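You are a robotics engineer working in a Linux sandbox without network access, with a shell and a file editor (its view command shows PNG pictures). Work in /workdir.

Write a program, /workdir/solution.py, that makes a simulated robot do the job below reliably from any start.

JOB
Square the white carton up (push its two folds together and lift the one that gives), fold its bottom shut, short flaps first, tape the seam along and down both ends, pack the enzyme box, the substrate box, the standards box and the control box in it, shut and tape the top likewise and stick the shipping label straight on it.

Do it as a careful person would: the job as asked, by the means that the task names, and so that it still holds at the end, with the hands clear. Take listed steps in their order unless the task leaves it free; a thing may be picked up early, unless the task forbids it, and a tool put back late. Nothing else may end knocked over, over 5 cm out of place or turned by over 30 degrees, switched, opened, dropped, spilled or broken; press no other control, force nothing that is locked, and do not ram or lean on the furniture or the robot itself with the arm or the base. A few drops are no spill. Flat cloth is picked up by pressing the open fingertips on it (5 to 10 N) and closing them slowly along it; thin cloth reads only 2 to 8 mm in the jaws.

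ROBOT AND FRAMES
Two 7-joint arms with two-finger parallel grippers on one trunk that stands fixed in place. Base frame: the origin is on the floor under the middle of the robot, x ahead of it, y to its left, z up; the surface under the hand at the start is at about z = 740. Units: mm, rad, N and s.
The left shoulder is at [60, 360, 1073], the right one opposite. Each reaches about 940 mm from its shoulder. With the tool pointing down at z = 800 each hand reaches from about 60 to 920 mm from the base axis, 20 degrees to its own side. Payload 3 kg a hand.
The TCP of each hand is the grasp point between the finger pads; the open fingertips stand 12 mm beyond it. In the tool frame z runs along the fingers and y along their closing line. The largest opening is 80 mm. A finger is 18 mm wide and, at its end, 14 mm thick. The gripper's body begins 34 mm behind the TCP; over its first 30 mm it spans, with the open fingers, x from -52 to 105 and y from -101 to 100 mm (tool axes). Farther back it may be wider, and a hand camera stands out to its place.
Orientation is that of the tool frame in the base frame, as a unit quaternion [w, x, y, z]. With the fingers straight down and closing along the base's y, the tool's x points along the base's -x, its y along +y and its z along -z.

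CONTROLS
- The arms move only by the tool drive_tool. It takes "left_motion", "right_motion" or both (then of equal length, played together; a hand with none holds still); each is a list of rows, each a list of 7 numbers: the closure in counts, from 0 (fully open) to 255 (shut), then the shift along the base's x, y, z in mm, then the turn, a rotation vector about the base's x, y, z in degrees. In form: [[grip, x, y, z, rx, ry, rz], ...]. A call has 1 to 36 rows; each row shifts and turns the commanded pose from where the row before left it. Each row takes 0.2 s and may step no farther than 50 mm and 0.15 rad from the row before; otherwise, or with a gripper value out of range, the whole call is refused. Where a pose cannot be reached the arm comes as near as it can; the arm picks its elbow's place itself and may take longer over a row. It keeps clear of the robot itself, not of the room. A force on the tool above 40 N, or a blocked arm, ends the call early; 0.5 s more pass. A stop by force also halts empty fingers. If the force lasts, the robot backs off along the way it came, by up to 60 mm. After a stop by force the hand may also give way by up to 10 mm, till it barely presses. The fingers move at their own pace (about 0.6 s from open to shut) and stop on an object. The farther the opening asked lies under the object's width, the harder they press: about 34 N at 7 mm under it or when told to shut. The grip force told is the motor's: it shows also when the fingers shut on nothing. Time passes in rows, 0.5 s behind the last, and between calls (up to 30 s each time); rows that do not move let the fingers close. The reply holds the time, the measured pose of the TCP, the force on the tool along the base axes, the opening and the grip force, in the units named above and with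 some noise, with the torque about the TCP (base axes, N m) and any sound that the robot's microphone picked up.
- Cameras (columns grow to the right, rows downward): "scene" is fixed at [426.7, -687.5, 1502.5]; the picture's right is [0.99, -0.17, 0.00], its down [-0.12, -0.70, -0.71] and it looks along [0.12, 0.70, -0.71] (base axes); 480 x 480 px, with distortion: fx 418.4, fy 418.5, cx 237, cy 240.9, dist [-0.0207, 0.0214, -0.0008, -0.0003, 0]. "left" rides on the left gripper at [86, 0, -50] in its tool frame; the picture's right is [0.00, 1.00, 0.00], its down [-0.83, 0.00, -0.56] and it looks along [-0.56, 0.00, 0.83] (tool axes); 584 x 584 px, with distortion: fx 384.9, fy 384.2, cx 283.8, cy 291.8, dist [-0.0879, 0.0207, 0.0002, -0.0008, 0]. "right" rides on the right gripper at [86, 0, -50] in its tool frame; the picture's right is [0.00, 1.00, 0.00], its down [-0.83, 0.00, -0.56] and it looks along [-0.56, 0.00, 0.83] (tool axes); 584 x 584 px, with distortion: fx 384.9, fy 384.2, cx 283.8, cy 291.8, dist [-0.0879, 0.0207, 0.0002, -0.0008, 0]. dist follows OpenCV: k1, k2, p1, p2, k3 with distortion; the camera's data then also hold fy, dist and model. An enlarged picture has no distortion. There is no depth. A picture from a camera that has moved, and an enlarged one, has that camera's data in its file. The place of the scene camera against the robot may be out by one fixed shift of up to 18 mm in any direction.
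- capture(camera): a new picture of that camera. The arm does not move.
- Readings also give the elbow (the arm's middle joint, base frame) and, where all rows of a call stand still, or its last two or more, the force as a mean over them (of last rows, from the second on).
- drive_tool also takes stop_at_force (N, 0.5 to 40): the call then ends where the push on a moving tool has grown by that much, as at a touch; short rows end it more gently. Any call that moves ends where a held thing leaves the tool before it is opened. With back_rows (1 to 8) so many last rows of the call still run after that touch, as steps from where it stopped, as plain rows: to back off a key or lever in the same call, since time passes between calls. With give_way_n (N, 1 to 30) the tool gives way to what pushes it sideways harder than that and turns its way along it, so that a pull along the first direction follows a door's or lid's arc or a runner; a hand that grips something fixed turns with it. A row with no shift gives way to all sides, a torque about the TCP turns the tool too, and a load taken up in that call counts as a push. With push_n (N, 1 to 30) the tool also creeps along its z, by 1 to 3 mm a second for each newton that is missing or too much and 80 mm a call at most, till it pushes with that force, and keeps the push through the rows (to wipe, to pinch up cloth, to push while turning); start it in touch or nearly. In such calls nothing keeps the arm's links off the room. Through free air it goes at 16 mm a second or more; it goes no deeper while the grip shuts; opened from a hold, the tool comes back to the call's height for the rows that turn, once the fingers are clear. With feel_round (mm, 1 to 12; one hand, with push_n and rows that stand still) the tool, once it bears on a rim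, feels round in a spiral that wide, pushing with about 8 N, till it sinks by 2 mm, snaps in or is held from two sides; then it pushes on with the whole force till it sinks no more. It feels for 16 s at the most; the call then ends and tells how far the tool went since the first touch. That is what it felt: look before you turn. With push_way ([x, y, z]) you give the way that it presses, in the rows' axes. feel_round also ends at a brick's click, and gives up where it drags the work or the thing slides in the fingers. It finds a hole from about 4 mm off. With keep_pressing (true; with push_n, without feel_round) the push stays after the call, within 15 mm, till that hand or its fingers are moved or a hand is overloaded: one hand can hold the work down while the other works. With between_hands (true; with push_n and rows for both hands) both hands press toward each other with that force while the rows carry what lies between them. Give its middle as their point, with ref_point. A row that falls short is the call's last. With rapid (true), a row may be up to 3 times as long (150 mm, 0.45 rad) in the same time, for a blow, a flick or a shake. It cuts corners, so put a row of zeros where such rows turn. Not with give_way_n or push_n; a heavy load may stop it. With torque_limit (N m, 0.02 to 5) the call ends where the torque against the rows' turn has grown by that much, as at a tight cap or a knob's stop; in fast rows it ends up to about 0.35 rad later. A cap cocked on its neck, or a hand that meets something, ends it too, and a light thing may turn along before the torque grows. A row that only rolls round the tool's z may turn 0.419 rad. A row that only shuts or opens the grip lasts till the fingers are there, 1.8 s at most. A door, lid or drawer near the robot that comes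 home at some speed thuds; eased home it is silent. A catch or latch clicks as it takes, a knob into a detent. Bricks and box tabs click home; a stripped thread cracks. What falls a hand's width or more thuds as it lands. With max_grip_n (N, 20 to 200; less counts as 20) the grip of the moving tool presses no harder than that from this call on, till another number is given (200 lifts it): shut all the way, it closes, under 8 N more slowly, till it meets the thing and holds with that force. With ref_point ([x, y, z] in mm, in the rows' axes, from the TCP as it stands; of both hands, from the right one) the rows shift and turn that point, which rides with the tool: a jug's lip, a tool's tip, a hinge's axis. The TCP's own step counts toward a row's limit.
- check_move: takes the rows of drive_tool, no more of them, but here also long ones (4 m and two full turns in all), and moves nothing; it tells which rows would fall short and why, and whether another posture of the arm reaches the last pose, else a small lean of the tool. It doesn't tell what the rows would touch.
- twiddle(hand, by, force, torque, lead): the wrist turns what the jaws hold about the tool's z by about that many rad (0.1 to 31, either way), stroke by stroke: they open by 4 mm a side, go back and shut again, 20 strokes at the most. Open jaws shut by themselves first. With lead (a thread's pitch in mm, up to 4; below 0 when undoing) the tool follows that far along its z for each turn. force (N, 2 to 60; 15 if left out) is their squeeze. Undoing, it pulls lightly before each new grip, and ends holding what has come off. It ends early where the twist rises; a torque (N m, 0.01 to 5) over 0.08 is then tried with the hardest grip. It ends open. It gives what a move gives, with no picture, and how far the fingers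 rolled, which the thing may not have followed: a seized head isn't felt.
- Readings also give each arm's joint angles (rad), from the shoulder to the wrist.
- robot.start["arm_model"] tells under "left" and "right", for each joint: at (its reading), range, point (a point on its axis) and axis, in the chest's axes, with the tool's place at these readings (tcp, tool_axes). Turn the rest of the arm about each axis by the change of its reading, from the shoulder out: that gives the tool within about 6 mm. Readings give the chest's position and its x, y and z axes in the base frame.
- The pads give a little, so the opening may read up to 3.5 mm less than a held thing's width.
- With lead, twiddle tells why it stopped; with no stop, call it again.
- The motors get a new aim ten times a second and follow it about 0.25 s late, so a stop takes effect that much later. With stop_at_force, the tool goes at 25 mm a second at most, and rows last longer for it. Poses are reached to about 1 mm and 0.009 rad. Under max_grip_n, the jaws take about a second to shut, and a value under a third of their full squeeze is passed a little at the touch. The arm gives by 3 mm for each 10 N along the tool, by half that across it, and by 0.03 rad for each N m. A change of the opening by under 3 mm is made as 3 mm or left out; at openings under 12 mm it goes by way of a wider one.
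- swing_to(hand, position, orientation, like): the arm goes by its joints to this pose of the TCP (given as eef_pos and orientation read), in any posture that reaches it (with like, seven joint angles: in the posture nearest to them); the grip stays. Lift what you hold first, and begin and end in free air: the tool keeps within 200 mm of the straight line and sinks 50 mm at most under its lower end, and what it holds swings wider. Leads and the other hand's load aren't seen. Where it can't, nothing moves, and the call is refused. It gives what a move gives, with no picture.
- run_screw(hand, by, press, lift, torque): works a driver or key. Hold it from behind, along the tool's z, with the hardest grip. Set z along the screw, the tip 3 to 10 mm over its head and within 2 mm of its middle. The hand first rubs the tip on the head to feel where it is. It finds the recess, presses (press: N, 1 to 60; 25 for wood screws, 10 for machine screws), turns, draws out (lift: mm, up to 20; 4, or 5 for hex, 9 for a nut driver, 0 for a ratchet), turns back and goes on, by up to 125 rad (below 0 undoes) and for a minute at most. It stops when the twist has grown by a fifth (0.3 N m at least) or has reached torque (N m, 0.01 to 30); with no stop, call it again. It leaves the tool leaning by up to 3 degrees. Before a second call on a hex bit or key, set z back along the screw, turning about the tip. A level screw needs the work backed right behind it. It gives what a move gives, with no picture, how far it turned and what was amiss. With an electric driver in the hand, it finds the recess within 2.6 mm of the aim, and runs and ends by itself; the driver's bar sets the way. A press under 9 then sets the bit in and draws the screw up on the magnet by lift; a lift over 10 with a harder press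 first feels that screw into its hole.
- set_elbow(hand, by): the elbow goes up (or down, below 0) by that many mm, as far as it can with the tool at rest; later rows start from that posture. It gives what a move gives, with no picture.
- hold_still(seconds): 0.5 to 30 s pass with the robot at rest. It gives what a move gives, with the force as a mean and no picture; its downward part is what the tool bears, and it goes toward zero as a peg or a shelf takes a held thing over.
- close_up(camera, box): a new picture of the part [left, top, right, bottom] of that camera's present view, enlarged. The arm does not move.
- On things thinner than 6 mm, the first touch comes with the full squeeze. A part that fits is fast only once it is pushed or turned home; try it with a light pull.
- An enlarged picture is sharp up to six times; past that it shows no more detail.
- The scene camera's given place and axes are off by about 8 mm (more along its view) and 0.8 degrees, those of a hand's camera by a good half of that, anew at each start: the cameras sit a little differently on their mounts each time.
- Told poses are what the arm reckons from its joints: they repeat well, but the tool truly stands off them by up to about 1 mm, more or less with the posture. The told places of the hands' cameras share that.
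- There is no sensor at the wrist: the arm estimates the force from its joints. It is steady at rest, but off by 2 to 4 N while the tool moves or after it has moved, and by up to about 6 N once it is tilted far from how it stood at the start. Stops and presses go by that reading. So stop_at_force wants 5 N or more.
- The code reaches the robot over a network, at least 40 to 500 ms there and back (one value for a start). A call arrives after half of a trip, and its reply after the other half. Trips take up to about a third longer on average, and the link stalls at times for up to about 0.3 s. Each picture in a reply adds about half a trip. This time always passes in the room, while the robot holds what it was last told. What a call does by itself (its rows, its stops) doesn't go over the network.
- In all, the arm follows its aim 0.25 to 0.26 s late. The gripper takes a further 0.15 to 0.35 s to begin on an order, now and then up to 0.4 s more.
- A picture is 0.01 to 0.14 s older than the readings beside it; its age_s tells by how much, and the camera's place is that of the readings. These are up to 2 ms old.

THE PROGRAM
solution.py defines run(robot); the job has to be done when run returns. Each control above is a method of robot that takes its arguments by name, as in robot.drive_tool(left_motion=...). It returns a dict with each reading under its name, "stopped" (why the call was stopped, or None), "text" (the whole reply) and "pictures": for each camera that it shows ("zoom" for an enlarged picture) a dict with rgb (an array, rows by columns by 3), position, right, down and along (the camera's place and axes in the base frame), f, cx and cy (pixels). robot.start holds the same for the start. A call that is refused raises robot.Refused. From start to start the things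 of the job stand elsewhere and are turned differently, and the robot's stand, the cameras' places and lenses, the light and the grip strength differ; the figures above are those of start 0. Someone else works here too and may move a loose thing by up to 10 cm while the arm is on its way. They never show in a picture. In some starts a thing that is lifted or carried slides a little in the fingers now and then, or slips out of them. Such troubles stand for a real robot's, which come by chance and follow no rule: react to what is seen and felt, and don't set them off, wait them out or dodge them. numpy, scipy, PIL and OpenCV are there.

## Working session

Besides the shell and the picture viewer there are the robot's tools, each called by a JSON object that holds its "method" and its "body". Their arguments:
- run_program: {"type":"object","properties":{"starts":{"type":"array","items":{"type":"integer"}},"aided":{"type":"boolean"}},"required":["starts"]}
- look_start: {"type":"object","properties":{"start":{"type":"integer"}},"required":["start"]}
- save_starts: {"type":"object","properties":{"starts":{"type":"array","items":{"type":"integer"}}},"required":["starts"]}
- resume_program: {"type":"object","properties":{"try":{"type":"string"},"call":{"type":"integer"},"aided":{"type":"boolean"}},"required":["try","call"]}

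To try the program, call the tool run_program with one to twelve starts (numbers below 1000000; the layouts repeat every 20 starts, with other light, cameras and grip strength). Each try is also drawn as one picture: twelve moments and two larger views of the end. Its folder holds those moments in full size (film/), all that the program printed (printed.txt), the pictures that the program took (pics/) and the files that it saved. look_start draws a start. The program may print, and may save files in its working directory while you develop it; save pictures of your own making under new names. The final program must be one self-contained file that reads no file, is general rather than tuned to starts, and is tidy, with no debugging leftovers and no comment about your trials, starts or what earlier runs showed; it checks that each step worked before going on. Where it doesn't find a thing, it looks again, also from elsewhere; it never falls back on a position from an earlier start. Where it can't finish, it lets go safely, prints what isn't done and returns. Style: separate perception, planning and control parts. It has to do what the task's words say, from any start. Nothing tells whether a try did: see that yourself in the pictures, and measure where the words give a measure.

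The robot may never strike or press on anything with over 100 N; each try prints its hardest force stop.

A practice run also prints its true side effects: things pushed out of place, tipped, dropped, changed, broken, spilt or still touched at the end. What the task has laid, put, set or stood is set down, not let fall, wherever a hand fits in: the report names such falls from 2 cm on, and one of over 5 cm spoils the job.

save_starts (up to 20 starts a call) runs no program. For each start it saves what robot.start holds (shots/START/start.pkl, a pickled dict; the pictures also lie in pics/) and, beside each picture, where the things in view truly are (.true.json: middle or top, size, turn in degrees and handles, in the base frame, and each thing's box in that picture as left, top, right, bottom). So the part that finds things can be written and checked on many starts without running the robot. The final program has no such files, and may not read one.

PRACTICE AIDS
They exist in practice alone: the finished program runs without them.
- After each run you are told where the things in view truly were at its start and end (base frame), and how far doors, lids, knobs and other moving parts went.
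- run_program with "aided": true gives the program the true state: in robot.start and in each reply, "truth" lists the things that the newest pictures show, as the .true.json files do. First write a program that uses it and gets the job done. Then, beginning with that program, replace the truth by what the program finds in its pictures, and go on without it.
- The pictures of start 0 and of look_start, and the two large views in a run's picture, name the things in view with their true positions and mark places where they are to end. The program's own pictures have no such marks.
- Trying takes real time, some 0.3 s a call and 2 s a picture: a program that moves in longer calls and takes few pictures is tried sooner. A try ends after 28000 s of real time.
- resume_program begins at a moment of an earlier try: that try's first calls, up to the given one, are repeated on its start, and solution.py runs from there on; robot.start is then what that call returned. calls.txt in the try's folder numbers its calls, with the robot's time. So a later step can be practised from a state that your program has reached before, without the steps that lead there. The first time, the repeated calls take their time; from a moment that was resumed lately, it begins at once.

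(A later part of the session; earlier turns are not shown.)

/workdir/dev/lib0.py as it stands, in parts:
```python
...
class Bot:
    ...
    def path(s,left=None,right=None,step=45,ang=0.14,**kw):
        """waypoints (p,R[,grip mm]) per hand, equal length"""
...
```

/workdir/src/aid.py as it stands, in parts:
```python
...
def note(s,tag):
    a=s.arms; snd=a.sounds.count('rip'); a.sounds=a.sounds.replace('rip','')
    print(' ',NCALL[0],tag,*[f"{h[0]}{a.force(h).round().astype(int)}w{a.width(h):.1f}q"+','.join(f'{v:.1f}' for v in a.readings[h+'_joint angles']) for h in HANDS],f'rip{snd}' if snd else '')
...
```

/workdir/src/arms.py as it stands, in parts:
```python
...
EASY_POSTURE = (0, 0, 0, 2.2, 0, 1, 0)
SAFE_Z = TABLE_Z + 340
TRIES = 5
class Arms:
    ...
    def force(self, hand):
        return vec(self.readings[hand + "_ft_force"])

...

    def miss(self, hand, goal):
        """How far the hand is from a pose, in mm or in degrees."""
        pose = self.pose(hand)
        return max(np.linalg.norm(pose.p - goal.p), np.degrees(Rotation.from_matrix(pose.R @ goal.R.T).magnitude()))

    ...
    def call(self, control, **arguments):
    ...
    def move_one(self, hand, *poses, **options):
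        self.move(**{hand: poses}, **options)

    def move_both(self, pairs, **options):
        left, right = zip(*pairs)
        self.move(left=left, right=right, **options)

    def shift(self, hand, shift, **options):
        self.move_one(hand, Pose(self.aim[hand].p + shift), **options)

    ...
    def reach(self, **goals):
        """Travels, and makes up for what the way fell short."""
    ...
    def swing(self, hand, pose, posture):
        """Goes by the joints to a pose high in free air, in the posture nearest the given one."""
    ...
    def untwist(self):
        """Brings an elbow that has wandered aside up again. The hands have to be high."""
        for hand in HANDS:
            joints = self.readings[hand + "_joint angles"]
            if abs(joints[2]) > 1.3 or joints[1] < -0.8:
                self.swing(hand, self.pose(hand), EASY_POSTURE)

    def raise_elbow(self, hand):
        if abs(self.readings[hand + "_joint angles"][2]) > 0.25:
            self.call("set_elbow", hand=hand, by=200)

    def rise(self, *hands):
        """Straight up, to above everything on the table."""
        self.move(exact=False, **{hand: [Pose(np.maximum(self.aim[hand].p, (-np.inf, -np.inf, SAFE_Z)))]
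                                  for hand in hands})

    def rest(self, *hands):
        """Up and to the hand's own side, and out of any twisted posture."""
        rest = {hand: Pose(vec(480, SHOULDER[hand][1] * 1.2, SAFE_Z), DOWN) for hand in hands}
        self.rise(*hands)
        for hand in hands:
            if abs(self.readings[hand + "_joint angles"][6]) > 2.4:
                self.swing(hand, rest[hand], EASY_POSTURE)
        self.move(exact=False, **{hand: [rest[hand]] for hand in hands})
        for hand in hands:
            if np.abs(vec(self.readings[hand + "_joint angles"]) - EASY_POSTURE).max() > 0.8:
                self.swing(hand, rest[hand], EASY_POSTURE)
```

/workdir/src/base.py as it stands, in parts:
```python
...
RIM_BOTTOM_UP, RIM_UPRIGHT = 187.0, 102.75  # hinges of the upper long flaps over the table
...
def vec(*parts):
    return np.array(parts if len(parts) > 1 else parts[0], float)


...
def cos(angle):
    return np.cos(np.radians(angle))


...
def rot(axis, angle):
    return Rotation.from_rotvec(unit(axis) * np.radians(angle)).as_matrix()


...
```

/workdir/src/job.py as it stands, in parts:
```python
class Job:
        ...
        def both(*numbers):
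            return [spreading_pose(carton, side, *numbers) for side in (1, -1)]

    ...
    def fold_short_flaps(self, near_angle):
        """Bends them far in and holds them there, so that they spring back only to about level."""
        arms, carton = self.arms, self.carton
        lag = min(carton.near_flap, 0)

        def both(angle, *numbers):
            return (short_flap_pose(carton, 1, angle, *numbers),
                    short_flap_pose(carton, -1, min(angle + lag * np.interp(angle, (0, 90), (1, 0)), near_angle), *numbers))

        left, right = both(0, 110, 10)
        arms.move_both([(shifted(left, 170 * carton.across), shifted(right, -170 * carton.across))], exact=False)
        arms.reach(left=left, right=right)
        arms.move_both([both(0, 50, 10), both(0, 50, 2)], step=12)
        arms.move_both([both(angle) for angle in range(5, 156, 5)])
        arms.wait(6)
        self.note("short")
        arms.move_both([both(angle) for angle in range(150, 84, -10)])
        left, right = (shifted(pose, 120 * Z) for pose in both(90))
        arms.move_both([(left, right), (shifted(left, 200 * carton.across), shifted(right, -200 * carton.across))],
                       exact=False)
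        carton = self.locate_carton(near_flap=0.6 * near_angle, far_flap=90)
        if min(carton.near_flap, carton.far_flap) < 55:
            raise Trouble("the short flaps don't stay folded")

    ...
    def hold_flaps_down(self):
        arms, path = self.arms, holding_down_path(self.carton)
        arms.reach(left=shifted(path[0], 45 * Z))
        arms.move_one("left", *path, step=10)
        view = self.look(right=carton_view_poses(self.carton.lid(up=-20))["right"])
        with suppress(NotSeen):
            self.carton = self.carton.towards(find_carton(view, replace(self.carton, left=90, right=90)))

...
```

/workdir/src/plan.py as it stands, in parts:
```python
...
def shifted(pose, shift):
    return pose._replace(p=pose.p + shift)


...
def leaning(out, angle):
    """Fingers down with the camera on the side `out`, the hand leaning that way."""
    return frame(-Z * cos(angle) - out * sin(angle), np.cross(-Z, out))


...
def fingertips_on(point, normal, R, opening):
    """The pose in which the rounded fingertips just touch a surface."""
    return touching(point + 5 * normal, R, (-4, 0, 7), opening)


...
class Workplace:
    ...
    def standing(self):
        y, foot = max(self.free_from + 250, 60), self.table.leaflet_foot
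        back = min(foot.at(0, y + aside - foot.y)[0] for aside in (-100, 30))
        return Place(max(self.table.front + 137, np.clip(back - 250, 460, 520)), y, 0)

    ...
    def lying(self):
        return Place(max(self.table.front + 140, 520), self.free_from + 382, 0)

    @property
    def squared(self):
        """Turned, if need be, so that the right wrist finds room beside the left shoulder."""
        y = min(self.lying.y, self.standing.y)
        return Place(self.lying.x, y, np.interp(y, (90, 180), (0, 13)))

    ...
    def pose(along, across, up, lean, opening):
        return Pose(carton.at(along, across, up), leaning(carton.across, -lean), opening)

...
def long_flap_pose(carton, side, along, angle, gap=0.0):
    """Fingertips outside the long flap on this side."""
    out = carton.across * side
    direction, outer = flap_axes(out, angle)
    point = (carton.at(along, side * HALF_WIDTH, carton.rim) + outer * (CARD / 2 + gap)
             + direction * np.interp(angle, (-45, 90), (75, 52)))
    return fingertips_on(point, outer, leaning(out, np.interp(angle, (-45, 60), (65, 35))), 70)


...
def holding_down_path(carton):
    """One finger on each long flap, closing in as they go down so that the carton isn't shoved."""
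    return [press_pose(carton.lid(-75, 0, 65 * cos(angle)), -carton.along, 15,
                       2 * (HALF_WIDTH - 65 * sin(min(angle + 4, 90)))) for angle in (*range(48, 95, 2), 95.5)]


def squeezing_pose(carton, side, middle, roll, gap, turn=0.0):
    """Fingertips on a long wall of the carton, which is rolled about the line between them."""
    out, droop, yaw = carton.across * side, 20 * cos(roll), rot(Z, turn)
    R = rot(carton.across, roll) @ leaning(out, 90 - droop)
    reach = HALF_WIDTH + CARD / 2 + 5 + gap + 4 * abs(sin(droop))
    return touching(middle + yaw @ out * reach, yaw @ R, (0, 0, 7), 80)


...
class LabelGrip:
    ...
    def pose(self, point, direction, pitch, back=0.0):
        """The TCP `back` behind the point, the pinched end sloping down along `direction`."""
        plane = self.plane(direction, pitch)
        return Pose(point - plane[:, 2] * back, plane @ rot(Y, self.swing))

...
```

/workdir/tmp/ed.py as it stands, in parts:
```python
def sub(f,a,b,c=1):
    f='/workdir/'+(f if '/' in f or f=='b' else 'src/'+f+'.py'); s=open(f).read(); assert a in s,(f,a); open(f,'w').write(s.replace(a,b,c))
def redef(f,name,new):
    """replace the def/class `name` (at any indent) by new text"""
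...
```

```bash
cd /workdir && cat src/see.py
```

```text
# ======================================================================================
# Perception
# ======================================================================================

COLOURS = {"enzyme": (0, 16, 0.2), "substrate": (49, 11, 0.26), "standards": (214, 25, 0.2),
           "control": (128, 32, 0.16), "gun": (214, 25, 0.24), "tape": (30, 11, 0.26)}    # hue, spread, saturation
MAP_STEP = 4
MAP = np.moveaxis(np.mgrid[120:1150:MAP_STEP, -820:860:MAP_STEP, 0:1], 0, -1)[:, :, 0] + TABLE_Z * Z
SEARCHES = ((18, 6, 3), (128, 36, 8))    # distance, angle and step: near the guess, then widely
DIRECTIONS = 12     # edges are sorted into so many directions


class View:
    """A hand camera's picture, freed of its colour cast. `mount` corrects the camera's told
    place: a shift and a turn in its own axes."""

    def __init__(self, picture, mount):
        self.picture = picture
        told = vec([picture["right"], picture["down"], picture["along"]]).T
        self.eye = vec(picture["position"]) + told @ mount[:3]
        self.axes = told @ Rotation.from_rotvec(mount[3:], degrees=True).as_matrix()
        self.focal = vec(picture["f"], picture.get("fy", picture["f"]))
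        self.centre = vec(picture["cx"], picture["cy"])
        self.distortion = vec(picture.get("dist", np.zeros(5)))

    def remounted(self, mount):
        return View(self.picture, mount)

    def project(self, points):
        own = (points - self.eye) @ self.axes
        x, y = np.moveaxis(own[..., :2] / np.maximum(own[..., 2:], 1), -1, 0)
        k1, k2, p1, p2, _ = self.distortion
        r2 = np.minimum(x * x + y * y, 2)
        radial = 1 + k1 * r2 + k2 * r2 * r2 + 2 * np.clip(p1 * y + p2 * x, -0.02, 0.02)
        return np.stack([x * radial + p2 * r2, y * radial + p1 * r2], -1) * self.focal + self.centre

    def own_rays(self, pixels):
        matrix = vec([[self.focal[0], 0, self.centre[0]], [0, self.focal[1], self.centre[1]], Z])
        flat = cv2.undistortPoints(vec(pixels).reshape(-1, 1, 2), matrix, self.distortion)[:, 0]
        return unit(np.column_stack([flat, np.ones(len(flat))]))

    def level_points(self, pixels, up):
        """Where the pixels' rays come down to this height over the table."""
        rays = self.own_rays(pixels) @ self.axes.T
        return self.eye + rays * (TABLE_Z + up - self.eye[2]) / np.minimum(rays[:, 2:], -1e-3)

    def shows(self, points):
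        return sample(self.unhidden, self.project(points)) > 0

    @cached_property
    def unhidden(self):
        """The pixels that are clear of the picture's border and of the hand's open fingers."""
        mask = np.pad(np.ones(np.subtract(self.picture["rgb"].shape[:2], 8), np.uint8), 4)
        tool = frame(self.axes[:, 2], self.axes[:, 0]) @ rot(Y, CAMERA_TILT)
        for side in (1, -1):
            finger = (CORNERS * (12, 15, 28) + (0, 51 * side, -14) - CAMERA_IN_TOOL) @ tool.T + self.eye
            cv2.fillConvexPoly(mask, cv2.convexHull(self.project(finger).astype(np.int32)), 0)
        return mask

    @cached_property
    def rgb(self):
        rgb = cv2.GaussianBlur(self.picture["rgb"].astype(np.float32), (0, 0), 0.7)
        plain = rgb[(rgb.min(2) > 0.6 * rgb.max(2)) & (rgb.min(2) > 0.7 * np.median(rgb)) & (rgb.max(2) < 245)]
        return rgb / np.median(plain / plain.mean(1, keepdims=True), axis=0)

    def coloured(self, thing):
        hue, spread, saturation = COLOURS[thing]
        hsv = cv2.cvtColor(self.rgb, cv2.COLOR_RGB2HSV)
        strong = hsv[..., 1] * hsv[..., 2] > saturation * (hsv[..., 2] + 25)
        return (strong & (abs(wrap(hsv[..., 0] - hue)) < spread)).astype(np.uint8)

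    def patches(self, thing):
        """The pixels of each patch that has this thing's colour."""
        _, numbers, stats, _ = cv2.connectedComponentsWithStats(self.coloured(thing))
        return [np.argwhere(numbers == i)[:, ::-1] for i in np.flatnonzero(stats[:, 4] > 30) if i]

    @cached_property
    def shade(self):
        return np.log(self.rgb + 25)

    @cached_property
    def edge_distances(self):
        """For each direction, how far each pixel is from an edge that runs that way."""
        slopes = [cv2.Sobel(cv2.GaussianBlur(self.shade.mean(2), (0, 0), 1.0), -1, *order) for order in ((1, 0), (0, 1))]
        edges = cv2.Canny(*((1000 * slope).astype(np.int16) for slope in slopes), 70, 160, L2gradient=True) > 0
        across = np.degrees(np.arctan2(slopes[1], slopes[0]))
        others = [~(edges & (abs(wrap(across - 180 * i / DIRECTIONS, 180)) < 16)) for i in range(DIRECTIONS)]
        return np.stack([cv2.distanceTransform(other.astype(np.uint8), cv2.DIST_L2, 3) for other in others], -1)


def sample(image, pixels, *layer):
    """The image at the nearest pixels, or at its border for those outside."""
    at = np.clip(np.rint(pixels).astype(int), 0, np.subtract(image.shape[1::-1], 1))
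    return image[(at[..., 1], at[..., 0], *layer)]


def varied(thing, names, numbers):
    return replace(thing, **dict(zip(names, map(float, numbers))))


def adjust(thing, names, misfit, scale):
    """Changes the named numbers of a thing till its misfit is least, outliers aside."""
    start = vec([getattr(thing, name) for name in names])
    result = optimize.least_squares(lambda change: np.r_[misfit(varied(thing, names, start + change)), 0.02 * change],
                                    0 * start, loss="cauchy", f_scale=scale, x_scale=5.0, ftol=1e-4)
    return varied(thing, names, start + result.x)


# ---- the cameras' mounts ----

def ray_misses(views, rays):
    """The angle by which pairs of rays from two views miss each other, and how far off they meet."""
    a, b, base = rays[0] @ views[0].axes.T, rays[1] @ views[1].axes.T, views[1].eye - views[0].eye
    normal = np.cross(a, b)
    square = (normal ** 2).sum(1) + 1e-12
    ranges = vec([(np.cross(base, ray) * normal).sum(1) / square for ray in (b, a)])
    return normal @ base / np.sqrt(square) / np.hypot(*ranges), ranges.min(0)


def fit_mounts(views_by_hand):
    """How the cameras really sit on the hands: the mounts at which views of the same details agree."""
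    sift, details = cv2.SIFT_create(3000, contrastThreshold=0.012), []
    for hand, views in enumerate(views_by_hand):
        for view in views:
            grey = cv2.cvtColor(view.picture["rgb"], cv2.COLOR_RGB2GRAY)
            points, looks = sift.detectAndCompute(grey, view.unhidden)
            details.append((hand, view, view.own_rays([point.pt for point in points]), np.sqrt(looks)))
    pairs = []
    for pair in itertools.combinations(details, 2):
        hands, views, rays, looks = zip(*pair)
        rays = vec([(rays[0][best.queryIdx], rays[1][best.trainIdx])
                    for best, next_best in cv2.BFMatcher().knnMatch(*looks, k=2)
                    if best.distance < 0.85 * next_best.distance]).reshape(-1, 2, 3).swapaxes(0, 1)
        miss, distance = ray_misses(views, rays)
        pairs.append((hands, views, rays[:, (abs(miss) < 0.04) & (distance > 200) & (distance < 4000)]))

    def misfit(numbers):
        mounts = numbers.reshape(2, 6)
        misses = [400 * ray_misses([view.remounted(mounts[hand]) for hand, view in zip(hands, views)], rays)[0]
                  for hands, views, rays in pairs]
        return np.concatenate([*misses, *(mounts / (12, 12, 12, 1.2, 1.2, 1.2))])

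    numbers = np.zeros(12)
    for scale in (3, 1, 0.4):
        numbers = optimize.least_squares(misfit, numbers, loss="cauchy", f_scale=scale).x
    return dict(zip(HANDS, numbers.reshape(2, 6)))


# ---- searching the whole table ----

def best_match(views, up, layers_of, template, yaws, allowed):
    """Where a template of weighted points best fits what the views show at this height."""
    points = MAP + up * Z
    seen = [view.shows(points)[..., None] for view in views]
    layers = sum(layers_of(view, view.project(points)) * s for view, s in zip(views, seen)) / (sum(seen) + 1)
    best, reach = (-np.inf, None), int(np.linalg.norm(template(0)[0], axis=1).max() / MAP_STEP) + 1
    for yaw in yaws:
        offsets, weights = template(yaw)
        kernel = np.zeros((2 * reach + 1, 2 * reach + 1, layers.shape[2]))
        np.add.at(kernel, tuple(np.rint(offsets[:, :2] / MAP_STEP).astype(int).T + reach), weights / len(weights))
        score = allowed(MAP) * sum(cv2.filter2D(layers[..., i], -1, kernel[..., i], borderType=cv2.BORDER_CONSTANT)
                                   for i in range(layers.shape[2]))
        if score.max() > best[0]:
            best = score.max(), Place(*MAP.reshape(-1, 3)[score.argmax(), :2], yaw)
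    STAT['match'] = best[0]
    return best[1]


def match_outline(views, corners, up, yaws, allowed):
    """Where a level outline lies that has its bright side on the left."""
    def slopes(view, pixels):
        slope = np.stack(np.gradient(cv2.GaussianBlur(sample(view.shade, pixels).mean(2), (0, 0), 1.0)), -1)
        return slope / (np.linalg.norm(slope, axis=2, keepdims=True) + 0.04)

    corners = np.pad(vec(corners), ((0, 0), (0, 1)))
    points, normals = vec([(point, np.cross(Z, unit(b - a))) for a, b in zip(corners, corners[1:])
                           for point in np.linspace(a, b, int(level_distance(a, b) / 2))]).swapaxes(0, 1)
    return best_match(views, up, slopes, lambda yaw: (points @ rot(Z, yaw).T, (normals @ rot(Z, yaw).T)[:, :2]),
                      yaws, allowed)


def rectangle(x0, x1, y0, y1):
    return [(x0, y0), (x1, y0), (x1, y1), (x0, y1), (x0, y0)]


def circle(middle, radius):
    return vec([middle + radius * vec(cos(a), sin(a), 0) for a in range(0, 360, 8)])


def find_table(views):
    """The table's edges and the foot of the leaflet that stands on it."""
    corner = match_outline(views, [(400, 0), (0, 0), (0, -TABLE_WIDTH), (400, -TABLE_WIDTH)], 0, [0],
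                           lambda points: (points[..., 0] < 600) & (points[..., 1] > 300))
    middle = corner.at(480, -TABLE_WIDTH / 2)
    foot = match_outline(views, [(0, 210), (0, -210)], 2, range(-20, 21, 2),
                         lambda points: (abs(points - middle) < (110, 120, 1)).all(-1))
    return Table(corner.x, corner.y, foot)


# ---- fitting slabs to edges ----

def slab(origin, axes, *spans):
    """A cuboid as its three half edges and its middle, in columns."""
    axes, spans = np.transpose(axes), vec(spans)
    return np.column_stack([axes * np.ptp(spans, axis=1) / 2, origin + axes @ spans.mean(1)])


class Outline:
    """Points on those edges of a thing's slabs that a view shows."""

    def __init__(self, view, slabs):
        inverse = np.linalg.inv(slabs[:, :, :3])
        eyes = np.einsum("sij,sj->si", inverse, view.eye - slabs[:, :, 3])
        marks = []
        for index, axis, a, b in itertools.product(range(len(slabs)), range(3), (1, -1), (1, -1)):
            sizes = 2 * np.linalg.norm(slabs[index, :, :3], axis=0)
            faces_shown = int(a * eyes[index, axis - 2] > 1) + int(b * eyes[index, axis - 1] > 1)
            if faces_shown == 1 or faces_shown == 2 and sizes.min() > 10:
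                marks += [(index, axis, *(t, a, b, t, a, b)[3 - axis:6 - axis], 1)
                          for t in np.linspace(-1, 1, 6 + int(sizes[axis] / 9))[1:-1]]
        marks = vec(marks)
        self.view, self.index, self.own = view, marks[:, 0].astype(int), marks[:, 2:]
        points = self.points(slabs)
        ways = np.einsum("sij,pj->psi", inverse, points - view.eye) + 1e-9
        entry, exit_ = np.sort([(-1 - eyes) / ways, (1 - eyes) / ways], axis=0)
        hidden = (entry.max(2) < np.minimum(exit_.min(2) - 1e-4, 0.99)).any(1)
        run = view.project(points + unit(slabs[self.index, :, marks[:, 1].astype(int)])) - view.project(points)
        keep = ~hidden & view.shows(points)
        self.index, self.own, self.normals = self.index[keep], self.own[keep], unit(run[keep, ::-1] * (1, -1))

    def points(self, slabs):
        return np.einsum("pij,pj->pi", slabs[self.index], self.own)

    def nearness(self, points, reach):
        """From 1 for points that fall on an edge of their direction to 0 at `reach` pixels from one."""
        direction = np.rint(heading(self.normals.T) * DIRECTIONS / 180).astype(int) % DIRECTIONS
        return np.maximum(1 - (sample(self.view.edge_distances, self.view.project(points), direction) / reach) ** 2, 0)

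    def snap(self, slabs, reach):
        """The edge pixels nearby across the outline, and how far each can be trusted."""
        pixels, steps = self.view.project(self.points(slabs)), np.arange(-reach - 1, reach + 1.1, 0.25)
        grid = pixels[:, None] + self.normals[:, None] * steps[:, None]
        aside = self.normals[:, None, ::-1] * (1, -1)
        profile = np.mean([cv2.remap(self.view.shade, (grid + t * aside).astype(np.float32), None, cv2.INTER_CUBIC,
                                     borderMode=cv2.BORDER_REPLICATE) for t in (-3, -1, 1, 3)], axis=0)
        contrast, steps = np.linalg.norm(profile[:, 8:] - profile[:, :-8], axis=2), steps[4:-4]
        peaks = (contrast == ndimage.maximum_filter1d(contrast, 9, mode="constant", cval=0)) & (abs(steps) < reach)
        trust = peaks * contrast ** 2 / (contrast ** 2 + 0.2 ** 2)
        best = (trust * (1 - 0.6 * (steps / reach) ** 2)).argmax(1)
        return pixels + self.normals * steps[best, None], trust[np.arange(len(best)), best]


def outlines(views, slabs):
    found = [outline for outline in (Outline(view, slabs) for view in views) if len(outline.index) > 5]
    if not found:
        raise NotSeen("it is out of view")
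    return found


def edge_support(views, slabs, reach=3.0):
    """The share of the outlines that lies on edges."""
    return np.concatenate([o.nearness(o.points(slabs), reach) for o in outlines(views, slabs)]).mean()


def search_place(views, slabs_of, thing, distance, angle, step):
    """The place within this distance and angle at which the thing's outline best meets edges."""
    slabs = slabs_of(thing)
    shifts = vec(list(itertools.product(*[np.arange(-distance, distance + 1, step)] * 2, [0])))
    shown, best = outlines(views, slabs), (-1, None)
    for turn in np.linspace(-angle, angle, 2 * (angle // 3) + 1):
        score = sum(o.nearness((o.points(slabs) - thing.at()) @ rot(Z, turn).T + thing.at() + shifts[:, None],
                               step + 2).sum(1) for o in shown)
        if score.max() > best[0]:
            best = score.max(), (*(thing.at() + shifts[score.argmax()])[:2], thing.yaw + turn)
    return varied(thing, PLACE, best[1])


def search_angle(views, slabs_of, thing, name, angles):
    """The best of these angles for a part that turns."""
    def merit(angle):
        slabs = slabs_of(varied(thing, [name], [angle]))
        return (sum((o.nearness(o.points(slabs), 5) - 0.4).sum() for o in outlines(views, slabs))
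                - 0.03 * abs(angle - getattr(thing, name)))

    return varied(thing, [name], [max(angles, key=merit)])


def fit_edges(views, slabs_of, thing, names):
    for reach in (8, 5, 3, 3):
        slabs = slabs_of(thing)
        found = [(outline, *outline.snap(slabs, reach)) for outline in outlines(views, slabs)]

        def misfit(candidate):
            moved = slabs_of(candidate)
            return np.concatenate([((o.view.project(o.points(moved)) - pixels) * o.normals).sum(1) * trust
                                   for o, pixels, trust in found])

        thing = adjust(thing, names, misfit, reach / 4)
    return thing


def first_supported(views, slabs_of, candidates, least, name):
    for thing in candidates:
        STAT['support'] = edge_support(views, slabs_of(thing)); STAT['last'] = thing
        if edge_support(views, slabs_of(thing)) > least:
            return thing
    raise NotSeen(f"the {name} isn't to be seen")


def tube_slabs(tube):
    slant, half = tube.wall_direction(tube.corner), WALL / 2 + FLAP
    level, rising = (tube.along, tube.across, Z), (tube.along, slant, np.cross(slant, tube.along))
    return vec([slab(tube.at(), level, (-half, half), (-120, 120), (0, CARD)),
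                slab(tube.at(up=CARD) + 170 * slant, level, (-half, half), (-120, 120), (0, CARD)),
                *(slab(tube.at(0, 120 * side, CARD), rising, (CARD - half, half - CARD), (0, 170), (0, CARD * side))
                  for side in (1, -1))])


def find_tube(views, guess):
    def candidates():
        starts = [(guess, limits) for limits in SEARCHES]
        starts += [(replace(guess, corner=corner), (128, 12, 8)) for corner in (30, 2, 15, 45, 60, 75, 90)]
        for start, limits in starts:
            tube = search_place(views, tube_slabs, start, *limits)
            if tube.flat:
                yield fit_edges(views, tube_slabs, tube, PLACE)
            tube = search_angle(views, tube_slabs, tube, "corner", range(2, 135, 2))
            sheared = [Tube(*tube.at(0, -3 * by)[:2], tube.yaw, tube.corner + by) for by in (-3, 0, 3)]
            yield max((fit_edges(views, tube_slabs, shape, (*PLACE, "corner")) for shape in sheared),
                      key=lambda fit: edge_support(views, tube_slabs(fit)))

    return first_supported(views, tube_slabs, candidates(), 0.58, "carton")


def search_tube(views, table):
    place = match_outline(views, rectangle(-135, 135, -290, 120), 12, range(-60, 61, 2), table.holds)
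    return find_tube(views, Tube(place.x, place.y, place.yaw))


def carton_slabs(carton):
    across, slabs, half = rot(Z, carton.skew) @ carton.across, [], (-CARD / 2, CARD / 2)
    sides = [(across * HALF_WIDTH, carton.along, 120, 120, carton.rim, (carton.left, carton.right)),
             (carton.along * HALF_LENGTH, -across, 85, 82, carton.rim - CARD, (carton.far_flap, carton.near_flap))]
    for offset, run, wall, flap, rim, angles in sides:
        for side, angle in zip((1, -1), angles):
            foot, out = carton.at() + offset * side, np.cross(Z, run) * side
            slabs += [slab(foot, (run, Z, out), (-wall, wall), (0, rim), half),
                      slab(foot + rim * Z, (run, *flap_axes(out, angle)), (-flap, flap), (0, FLAP), half)]
    return vec(slabs)


def find_carton(views, guess):
    """The standing carton and the angles of those flaps that are free to move and can be seen."""
    longs = {} if guess.shut else {"left": 90, "right": 90}
    shorts = {"near_flap": 102, "far_flap": 102}

    def candidates():
        for limits in SEARCHES:
            carton, flaps = search_place(views, carton_slabs, guess, *limits), []
            for name, most in (longs | shorts).items():
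                if name in longs or min(carton.left, carton.right) < 35:
                    carton = search_angle(views, carton_slabs, carton, name, range(-70, most + 1, 4))
                    flaps.append(name)
            yield fit_edges(views, carton_slabs, carton, (*PLACE, *flaps, *["skew"] * (len(views) > 1)))

    return first_supported(views, carton_slabs, candidates(), 0.5, "carton")


def label_slabs(label):
    return slab(label.at(up=FEEDER_HEIGHT), (label.along, label.across, Z), vec(-1, 1) * LABEL_LENGTH / 2,
                vec(-1, 1) * LABEL_WIDTH / 2, (0, 0.1))[None]


def find_label(views, allowed):
    outline = rectangle(-LABEL_LENGTH / 2, LABEL_LENGTH / 2, -LABEL_WIDTH / 2, LABEL_WIDTH / 2)
    label = match_outline(views, outline, FEEDER_HEIGHT, range(-75, 76, 5), allowed)
    return first_supported(views, label_slabs, [fit_edges(views, label_slabs, label, PLACE)], 0.6, "label")


# ---- fitting coloured things to their patches ----

COMPASS = circle(0 * X, 1)[:, :2].T


def fit_patches(thing, shapes):
    """Fits a thing to (view, its points, pixels): they have to reach equally far in all directions.
    Returns the typical miss in pixels too."""
    extents = [(pixels @ COMPASS).max(0) for _, _, pixels in shapes]

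    def misfit(candidate):
        return np.concatenate([(view.project(candidate.to_base(points)) @ COMPASS).max(0) - extent
                               for (view, points, _), extent in zip(shapes, extents)])

    thing = adjust(adjust(thing, PLACE, misfit, 8), PLACE, misfit, 1.5)
    return np.minimum(abs(misfit(thing)), 10).mean(), thing


def find_box(views, name, allowed, floor=0.0):
    """The box within the allowed area, however it lies."""
    patches = []
    for view in views:
        for pixels in view.patches(name):
            points = view.level_points(pixels, floor + 25)
            inside = allowed(points)
            if inside.sum() > 30 and inside.mean() > 0.02:
                middle = points[inside].mean(0)
                patches.append((inside.sum() * np.sum((middle - view.eye) ** 2), middle, view, pixels[inside]))
    if not patches:
        raise NotSeen(f"the {name} box isn't to be seen")
    groups = [[p for p in patches if level_distance(p[1], patch[1]) < 60] for patch in patches]
    group = max(groups, key=lambda members: sum(np.sqrt(p[0]) for p in members))
    middle = np.average([p[1] for p in group], 0, [p[0] for p in group])
    views = list(dict.fromkeys(p[2] for p in sorted(group, key=lambda p: -len(p[3]))))[:3]

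    def slabs_of(box):
        return slab(box.at(up=floor), (box.along, box.across, Z), *((-1, 1), (-1, 1), (0, 2)) * vec([box.size]).T / 2)[None]

    def merit(box):
        corners = box.to_base((CORNERS + Z) * box.size / 2 + floor * Z)
        outside = [np.maximum((pixels @ COMPASS).max(0) - (view.project(corners) @ COMPASS).max(0), 0).mean()
                   for _, _, view, pixels in group]
        return (edge_support(views, slabs_of(box)) + 0.08 * (box.size == BOX_SIZES[name])
                - min(0.1 * np.average(outside, weights=[p[0] for p in group]), 0.3))

    length, width, height = BOX_SIZES[name]
    rough = [search_place(views, slabs_of, Box(*middle[:2], yaw, size), 33, 5, 3) for yaw in range(0, 180, 15)
             for size in ((length, width, height), (length, height, width), (height, width, length))]
    fine = [fit_edges(views, slabs_of, box, PLACE) for box in sorted(rough, key=merit)[-8:]]
    STAT['box'] = [round(max([merit(b) for b in fine if b.size[2]==h]+[0]), 2) for h in (height, width, length)]
    return first_supported(views, slabs_of, [max(fine, key=merit)], 0.5, f"{name} box")


GUN_HUB = circle(GUN_ROLL, 35.3)
GUN_HANDLE = (CORNERS[:, None] * (59.4, 4.9, 10.4) + (-87.6, -18, 30.7)
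              + 5.4 * unit([c for c in itertools.product((-1, 0, 1), repeat=3) if any(c)])).reshape(-1, 3)


def find_gun(views, allowed):
    """The gun by its blue handle and the blue hub of its roll of tape."""
    blue = np.vstack([np.linspace((-148, -18, 0), (-30, -18, 0), 60), circle(GUN_ROLL, 25)])
    marks = np.vstack([blue, circle(GUN_ROLL, 46)])
    weights = np.eye(2)[(np.arange(len(marks)) >= len(blue)).astype(int)]
    gun = best_match(views, 48, lambda view, pixels: sample(np.dstack([view.coloured("gun"), view.coloured("tape")]), pixels),
                     lambda yaw: (marks @ rot(Z, yaw).T, weights), range(-90, 91, 3), allowed)
    shapes = []
    for view, part in itertools.product(views, (GUN_HANDLE, GUN_HUB)):
        expected = view.project(gun.to_base(part))
        patches = [p for p in view.patches("gun") if abs((p @ COMPASS).max(0) - (expected @ COMPASS).max(0)).max() < 25]
        if patches and view.shows(gun.to_base(part)).all():
            shapes.append((view, part, max(patches, key=len)))
    if len({id(part) for _, part, _ in shapes}) < 2:
        raise NotSeen("the tape gun isn't to be seen")
    miss, gun = fit_patches(gun, shapes)
    STAT['gun'] = (len(shapes), round(miss, 2))
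    return gun


# ---- checking the work ----

def tape_cover(views, carton):
    """The share that tape covers of the seam, and of its line down the far and the near wall."""
    downs = np.linspace(-10, -42, 17)
    lines = [(Z, [carton.lid(along) for along in np.linspace(-112, 112, 57)])]
    lines += [(end * carton.along, [carton.lid(end * 124, 0, up) for up in downs]) for end in (1, -1)]
    shares = []
    for normal, points in lines:
        view = max(views, key=lambda v: unit(v.eye - points[0]) @ normal)
        band = vec(points)[:, None] + np.outer((-8, 0, 8), carton.across)
        shares.append(sample(view.coloured("tape"), view.project(band)).mean())
    return shares


def print_cover(views, carton, across):
    """The share of black print in the place on the lid that is meant for the label."""
    points = vec([carton.lid(u, across + v) for u in range(-52, 53, 2) for v in range(-14, 33, 2)])
    greys = [sample(view.rgb, view.project(points)).max(1) for view in views]
    return max((grey < 0.75 * np.percentile(grey, 80)).mean() for grey in greys)
STAT={}
```

```bash
cd /workdir && cat tmp/ed.py && cat tmp/smoke.py && ./p 073_start26 | tail -40; ./p 073_start24 | grep -n -E "short|tape|^open" | cut -c1-200
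```

```text
def sub(f,a,b,c=1):
    f='/workdir/'+(f if '/' in f or f=='b' else 'src/'+f+'.py'); s=open(f).read(); assert a in s,(f,a); open(f,'w').write(s.replace(a,b,c))
def redef(f,name,new):
    """replace the def/class `name` (at any indent) by new text"""
    import re
    f='/workdir/src/'+f+'.py'; L=open(f).read().split('\n')
    i=next(k for k,l in enumerate(L) if re.match(r'\s*(def|class) '+name+r'\b',l)); ind=len(L[i])-len(L[i].lstrip())
    j=i+1
    while j<len(L) and (not L[j].strip() or len(L[j])-len(L[j].lstrip())>ind): j+=1
    while not L[j-1].strip(): j-=1
    L[i:j]=new.strip('\n').split('\n'); open(f,'w').write('\n'.join(L))
"""runs solution.py on an ideal fake robot with stubbed perception (catches name/shape errors)"""
import os,sys,builtins,dis,types; os.makedirs('/tmp/smoke',exist_ok=True); os.chdir('/tmp/smoke')
G={'__name__':'sol'}; import types as _t; m=_t.ModuleType('sol'); sys.modules['sol']=m; G=vars(m); code=compile(open('/workdir/solution.py').read(),'/workdir/solution.py','exec'); exec(code,G)
def walk(c):
    for i in dis.get_instructions(c):
        if i.opname=='LOAD_GLOBAL' and i.argval not in G and not hasattr(builtins,i.argval): print('UNDEFINED',i.argval,c.co_name)
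    for k in c.co_consts:
        if isinstance(k,types.CodeType): walk(k)
walk(code); G['FROM']=None; G['UPTO']=None
import numpy as np,inspect
from scipy.spatial.transform import Rotation as Ro
P=m.Place
class Robot:
    class Refused(Exception): pass
    def __init__(s): s.p={'left':np.array([500.,400,1030]),'right':np.array([400.,-40,1050])}; s.R={h:m.DOWN for h in s.p}; s.w={h:80 for h in s.p}; s.n=0; s.start=s.rep()
    def rep(s):
        s.n+=1; r={'time':0,'stopped':None,'heard':'rip rip snap','pictures':{c:None for c in('left','right','scene')}}
        for h in s.p: x,y,z,w=Ro.from_matrix(s.R[h]).as_quat(); r|={h+'_eef_pos':s.p[h].copy(),h+'_orientation':[w,x,y,z],h+'_grip_width':s.w[h],h+'_gripper_force':30,h+'_ft_force':[-s.n,0,s.n],h+'_torque':[0,0,0],h+'_joint angles':[0,0,0,2.2,0,1,0]}
        return r
    def drive_tool(s,**k):
        for h in s.p:
            for row in k.get(h+'_motion',[]):
                assert np.linalg.norm(row[1:4])<=50 and np.linalg.norm(row[4:])<=8.59 and len(k[h+'_motion'])<=36
                s.p[h]=s.p[h]+row[1:4]; s.R[h]=Ro.from_rotvec(row[4:],degrees=True).as_matrix()@s.R[h]; w=80*(1-row[0]/255); F={f.function:f.frame.f_locals for f in inspect.stack(0)} if w==0 else {}
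                s.w[h]=w if w else F['holding_box']['self'].boxes[F['holding_box']['name']].size[1]-1 if 'holding_box' in F else 22 if 'holding_gun' in F else 3 if 'pinching_flap' in F else s.w[h]
        return s.rep()
    def swing_to(s,hand,position,orientation,**k): s.p[hand]=np.array(position); s.R[hand]=Ro.from_quat(np.roll(orientation,-1)).as_matrix(); return s.rep()
    def __getattr__(s,n): return lambda **k:s.rep()
class V:
    def __init__(s,*a): pass
    def remounted(s,a): return s
def job(): return next(f.frame.f_locals['self'] for f in inspect.stack(0) if isinstance(f.frame.f_locals.get('self'),m.Job))
B={'enzyme':(472,345,0),'substrate':(620,319,176),'standards':(834,297,85),'control':(542,499,8)}
def find_box(v,n,a,floor=0):
    j=job(); b=j.boxes.get(n) or m.Box(*B[n],m.BOX_SIZES[n])
    return b
G.update(View=V,fit_mounts=lambda v:dict(left=0,right=0),find_table=lambda v:m.Table(400,550,P(790,0,0)),find_gun=lambda *a:P(664,-334,0),search_tube=lambda *a:m.Tube(581,90,-3),find_label=lambda *a:P(581,-517,18),find_box=find_box,find_tube=lambda v,g:g,find_carton=lambda v,g:g,tape_cover=lambda *a:[1,1,1],print_cover=lambda *a:1)
if os.path.exists('/workdir/tmp/smoke_more.py'): exec(open('/workdir/tmp/smoke_more.py').read())
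r=Robot(); m.run(r); print('smoke ok',r.n)
  short 408 right 149 [0.6, 0.5, 0.49, 1.79, -0.33, 1.06, -0.3]
  short 409 right 323 [1.65, 0.51, -0.72, 1.83, 0.3, 1.02, -0.8]
  411 carton  500.9 172.5 -0.8 102.8 -1.1 -42.0 72.2 90.3 1.5  s0.65  {'left': 43.3}
  off 411 short2 find_carton {'left': 43.3}
long2 412 979.4
  short 413 right 31 [1.65, 0.51, -0.72, 1.83, 0.3, 1.02, -0.8]
  short 415 right 31 [1.65, 0.51, -0.72, 1.83, 0.3, 1.02, -0.8]
AGAIN long2 415 the right hand fell 31 mm short.
  415  l[20  0  3]w79.9q1.4,0.5,-1.1,2.0,0.4,1.0,-1.5 r[-20   0   1]w50.2q1.6,0.5,-0.7,1.8,0.3,1.0,-0.8 
  short 418 right 108 [2.05, 0.9, -1.32, 1.78, 0.81, 1.27, -1.1]
  short 419 left 298 [1.42, 0.41, -1.14, 2.03, 0.32, 1.0, -1.43]
  short 419 right 603 [2.06, 0.89, -1.32, 1.78, 0.81, 1.27, -1.1]
  swing 420 left [1.4, 0.4, -1.1, 2.0, 0.3, 1.0, -1.4]
  swing 421 right [2.0, 0.9, -1.3, 1.8, 0.8, 1.3, -1.1]
  425 carton  500.3 172.6 -0.8 102.8 -42.2 -41.3 71.6 90.5 1.6  s0.78  
  428 rim l[ 0 -1  5]w79.9q0.2,-0.5,-0.2,2.5,0.0,1.1,-1.3 r[-1 -6 14]w50.2q0.6,0.5,0.4,2.0,-0.3,0.7,-0.4 
  439 long l[ 0 -1 26]w70.0q0.8,0.1,-0.6,2.7,1.2,0.7,-2.4 r[-2  1 14]w70.0q0.7,0.5,0.2,2.1,1.3,0.3,-1.9 
  445 carton  500.1 173.2 -0.8 102.8 52.1 50.7 71.6 90.5 1.7  s0.64  
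tape2 446 1064.2
  450 carton  501.5 173.6 -1.4 102.8 90.0 90.0 71.6 90.5 1.7  s0.65  
  STOP 452 stopped in row 2 (left hand): the force on the tool passed its limit at 40 N (the readings [427. 172. 860.] [ 628.   -3. 1114.]
AGAIN tape2 452 row 2 (left hand): force at 40 N
  452  l[1 2 9]w44.2q-0.4,0.1,0.7,2.8,-0.9,0.2,1.2 r[ 0 -3  2]w79.9q0.4,0.4,0.1,1.4,0.1,1.3,-1.7 
  461 carton  500.1 173.5 -1.0 102.8 52.1 51.5 71.6 90.5 1.8  s0.63  
  STOP 463 stopped in row 29 (left hand): the force on the tool passed its limit at 40 N (the reading [427. 174. 859.] [ 633.    6. 1112.]
AGAIN tape2 463 row 29 (left hand): force at 40 N
  463  l[2 0 9]w43.9q-0.5,0.1,0.9,2.7,-1.0,0.2,1.3 r[0 0 0]w79.9q0.2,0.4,0.4,1.4,-0.0,1.4,-1.7 
  472 carton  499.5 173.9 -1.0 102.8 52.1 51.4 71.6 90.5 1.7  s0.64  
  STOP 474 stopped in row 29 (left hand): the force on the tool passed its limit at 43 N (the reading [427. 174. 860.] [ 633.    7. 1114.]
AGAIN tape2 474 row 29 (left hand): force at 43 N
  474  l[ 3 -1  8]w43.9q-0.7,0.1,1.1,2.7,-1.0,0.2,1.3 r[0 0 0]w79.9q0.1,0.5,0.5,1.4,-0.1,1.4,-1.6 
  483 carton  499.5 174.4 -1.1 102.8 51.9 51.4 71.6 90.5 1.9  s0.64  
  STOP 485 stopped in row 29 (left hand): the force on the tool passed its limit at 47 N (the reading [427. 175. 860.] [ 633.    6. 1112.]
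AGAIN tape2 485 row 29 (left hand): force at 47 N
  485  l[1 0 7]w42.9q-1.4,-0.1,1.8,2.8,-0.3,0.1,0.8 r[ 1 -1  1]w79.9q-0.0,0.5,0.8,1.4,-0.2,1.4,-1.6 
  494 carton  499.9 174.0 -1.2 102.8 52.0 53.1 71.6 90.5 2.0  s0.65  
  STOP 496 stopped in row 29 (left hand): the force on the tool passed its limit at 47 N (the reading [428. 175. 862.] [ 633.    7. 1114.]
AGAIN tape2 496 row 29 (left hand): force at 47 N
  496  l[ 2 -2  7]w42.6q-1.3,-0.1,1.8,2.8,-0.3,0.1,0.7 r[-1  0  1]w79.9q-0.2,0.6,1.0,1.4,-0.4,1.4,-1.5 
FAILED tape2cat: 073_start24/log.txt: No such file or directory
```

```bash
cd /workdir && ls runs | tail -12; for r in $(ls runs | tail -9); do echo $r; grep -h -E " raised " runs/$r/log.txt | cut -c1-75; done; grep -E "box|down" runs/073_start26/log.txt | tail -12 | cut -c1-170
```

```text
070_start3
071_start20
071_start21
071_start22
071_start24
071_start25
071_start26
072_start25
073_start21
073_start22
073_start25
073_start26
071_start22
071_start24
  149 raised l[ 0  0 16]w42.1q0.5,-0.0,0.2,2.5,-0.4,0.4,1.0 r[-1 -2 -7]w22.
  376 raised l[ 0  0 17]w45.0q0.6,0.2,0.0,2.5,-0.7,0.2,1.2 r[-1  1 -6]w22.0
071_start25
071_start26
072_start25
073_start21
  172 raised l[-1  2 22]w42.2q0.5,-0.3,0.1,2.9,-0.3,0.4,0.8 r[ 3  2 -4]w21.
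073_start22
073_start25
  152 raised l[-3  1 19]w42.9q0.4,-0.1,0.3,2.6,-0.4,0.4,1.0 r[-1  2 -7]w21.
  461 raised l[ 0  3 21]w42.9q0.7,0.1,-0.1,2.6,-0.7,0.2,1.3 r[-1  4 -8]w21.
073_start26
  179 raised l[ 2 -2 17]w43.6q0.3,-0.2,0.2,2.8,-0.2,0.4,0.7 r[-6 -4 -2]w21.
  290 box enzyme 458.5 150.9 88.1 (70, 45, 36) [-44. -23.] s0.77 [(0.85), (0.47), (0.31)] 
  304 box enzyme 440.7 127.8 88.1 (70, 45, 36) [-60. -47.] s0.63 [(0.71), (0.38), (0.22)] 
  309 box substrate 464.1 648.3 100.4 (80, 50, 38)  s0.80 [(0.88), (0.19), (0.19)] 
  320 down (0, 39, 26, 33, 0) l[-1  0 -2]w48.8q0.2,0.6,0.3,2.1,-0.5,1.2,-0.9 r[0 0 1]w79.9q-0.1,-0.4,-0.0,2.4,-0.0,1.1,-0.2 
  331 box substrate 455.8 212.5 88.1 (80, 50, 38) [-48.  39.] s0.83 [(0.91), (0.32), (0.22)] 
  344 box substrate 432.2 217.1 77.1 (80, 50, 38) [-70.  41.] s0.67 [(0.75), (0.32), (0.14)] 
  349 box standards 380.2 647.4 100.6 (75, 42, 34)  s0.78 [(0.86), (0.32), (0.12)] 
  359 down (1, -25, 0, 22, 0) l[3 2 6]w40.6q0.5,0.5,-0.1,2.3,-0.6,0.6,-0.7 r[-1  0  1]w79.9q-0.5,-0.4,0.3,2.4,0.1,1.1,-0.3 
  370 box standards 504.6 148.3 86.6 (75, 42, 34) [  5. -25.] s0.77 [(0.85), (0.35), (0.11)] 
  375 box control 547.0 648.5 99.7 (60, 40, 32)  s0.87 [(0.95), (0.3), (0.25)] 
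  386 down (1, 48, 30, 35, 0) l[ 1 -1  1]w39.6q1.0,0.6,-0.5,2.3,-0.4,0.7,-0.7 r[0 0 0]w79.9q-0.8,-0.4,0.6,2.4,0.3,1.1,-0.4 
  399 box control 507.3 221.6 87.8 (60, 40, 32) [ 5. 48.] s0.83 [(0.91), (0.66), 0] 
```

```bash
cd /workdir && cp -r src tmp/src_073 && cat > tmp/e74.py <<'EOF'
import sys; sys.path.insert(0,'/workdir/tmp')
from ed import *
sub('plan','max(self.free_from + 250, 60)','max(self.free_from + 170, 60)')
redef('plan','squared','''
    def squared(self):
        return replace(self.lying, y=min(self.lying.y, self.standing.y))
''')
sub('plan','''    out, droop, yaw = carton.across * side, 20 * cos(roll), rot(Z, turn)
''','''    out, droop, yaw = carton.across * side, np.interp(roll, (0, 90, 180), (45, 0, -20)), rot(Z, turn)
''')
sub('plan','''    return fingertips_on(point, outer, leaning(out, np.interp(angle, (-45, 60), (65, 35))), 70)
''','''    first_lean = 65 if carton.rim == RIM_BOTTOM_UP else 50
    return fingertips_on(point, outer, leaning(out, np.interp(angle, (-45, 60), (first_lean, 35))), 70)
''')
sub('plan','for angle in (*range(48, 95, 2), 95.5)]','for angle in range(48, 91, 2)]')
redef('arms','raise_elbow','''
    def raise_elbow(self, hand):
        self.call("set_elbow", hand=hand, by=200)

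    def press_down(self, hand, force, unloaded):
        """Goes deeper in small steps till the hand presses with this force."""
        for _ in range(6):
            if self.force(hand)[2] - unloaded[2] < force:
                self.shift(hand, -1.5 * Z)
''')
sub('job','''        arms.move_one("left", *path, step=10)
        view = self.look''','''        unloaded = arms.force("left")
        arms.move_one("left", *path, step=10)
        self.note("touching")
        arms.press_down("left", 15, unloaded)
        self.note(f"held {arms.aim['left'].p[2]-path[-1].p[2]:.1f}")
        view = self.look''')
sub('job','''        arms.move_both([(shifted(left, 170 * carton.across), shifted(right, -170 * carton.across))], exact=False)
        arms.reach(left=left, right=right)
        arms.move_both([both(0, 50, 10)''','''        aside = shifted(left, 170 * carton.across), shifted(right, -170 * carton.across)
        arms.move_both([[pose._replace(p=vec(*pose.p[:2], SAFE_Z)) for pose in aside]], exact=False)
        self.note("aside")
        arms.swing("left", arms.aim["left"], ELBOW_OUT_POSTURE)
        self.note("swung")
        arms.move_both([aside], exact=False)
        arms.reach(left=left, right=right)
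        arms.move_both([both(0, 50, 10)''')
sub('arms','SAFE_Z =','ELBOW_OUT_POSTURE = (-0.6, 0.9, 1.0, 1.6, -0.9, 1.3, -0.7)     # of the left arm: leaves the right one room\nSAFE_Z =')
EOF
python3 tmp/e74.py && grep -n "def squeezing_pose" -A8 src/plan.py; for r in 071_start24 073_start25 073_start26 073_start21 073_start22; do grep -h -E " short l" runs/$r/log.txt | cut -c1-150; done
```

```text
328:def squeezing_pose(carton, side, middle, roll, gap, turn=0.0):
329-    """Fingertips on a long wall of the carton, which is rolled about the line between them."""
330-    out, droop, yaw = carton.across * side, np.interp(roll, (0, 90, 180), (45, 0, -20)), rot(Z, turn)
331-    R = rot(carton.across, roll) @ leaning(out, 90 - droop)
332-    reach = HALF_WIDTH + CARD / 2 + 5 + gap + 4 * abs(sin(droop))
333-    return touching(middle + yaw @ out * reach, yaw @ R, (0, 0, 7), 80)
334-
335-
336-def turning_poses(carton, up):
  117 short l[-5 -1  1]w79.9q-0.3,0.9,1.0,1.6,-0.9,1.2,-0.6 r[4 2 0]w79.9q0.3,0.3,0.6,2.2,-0.3,0.8,-0.4 
  335 short l[-4  0  1]w79.9q-0.2,1.0,0.8,1.6,-0.9,1.1,-0.6 r[2 2 3]w79.9q-1.2,-0.8,2.2,2.1,0.8,0.8,-1.1 
  119 short l[-6  0 -2]w80.0q-0.2,0.7,0.9,1.7,-0.8,1.1,-0.6 r[2 1 3]w80.0q-1.0,-0.4,2.0,2.3,0.4,0.8,-0.9 
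  420 short l[-6  0 -2]w80.0q-0.1,0.8,0.7,1.8,-0.8,0.9,-0.6 r[2 1 2]w80.0q0.6,0.4,0.4,2.2,-0.4,0.7,-0.3 
  124 short l[-2  0  4]w79.9q-0.7,1.0,1.3,1.8,-1.1,1.3,-0.6 r[ 5 -2  2]w79.9q0.4,0.6,0.8,1.9,-0.5,1.0,-0.2 
  405 short l[-4  1  0]w79.9q0.7,0.6,-0.4,1.9,0.1,0.7,-1.3 r[3 0 3]w79.9q0.6,0.7,0.4,1.8,-0.4,0.9,-0.2 
  140 short l[-3  4  1]w80.0q-0.7,0.8,1.2,2.0,-1.0,1.1,-0.6 r[ 4 -1 -2]w80.0q0.2,0.6,1.0,2.0,-0.6,1.0,-0.0 
  442 short l[-5  1  1]w80.0q1.0,0.6,-0.6,2.1,0.4,0.6,-1.4 r[2 2 3]w80.0q0.5,0.6,0.6,1.9,-0.6,0.9,-0.1 
  470 short l[-2 -1  1]w80.0q1.0,0.6,-0.6,2.1,0.3,0.6,-1.4 r[2 1 2]w80.0q0.5,0.6,0.6,2.0,-0.6,0.8,-0.1 
```

```bash
cd /workdir && cat > tmp/e74b.py <<'EOF'
import sys; sys.path.insert(0,'/workdir/tmp')
from ed import *
sub('job','''        arms.swing("left", arms.aim["left"], ELBOW_OUT_POSTURE)
''','''        arms.turn_left_elbow_out()
''')
sub('arms','''    def press_down(''','''    def turn_left_elbow_out(self):
        """Leaves the right arm room inside the left one. The hand has to be high."""
        if self.joints("left")[2] < 0.5:
            self.swing("left", self.aim["left"], ELBOW_OUT_POSTURE)

    def press_down(''')
sub('arms',"     # of the left arm: leaves the right one room","")
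sub('arms','''    def miss(self''','''    def joints(self, hand):
        return vec(self.readings[hand + "_joint angles"])

    def miss(self''')
sub('arms','''joints = self.readings[hand + "_joint angles"]''','joints = self.joints(hand)')
sub('arms','''abs(self.readings[hand + "_joint angles"][6])''','abs(self.joints(hand)[6])')
sub('arms','''np.abs(vec(self.readings[hand + "_joint angles"]) - EASY''','np.abs(self.joints(hand) - EASY')
EOF
python3 tmp/e74b.py && ./b && python3 tmp/smoke.py | tail -5
```

```text
smoke ok 513
```

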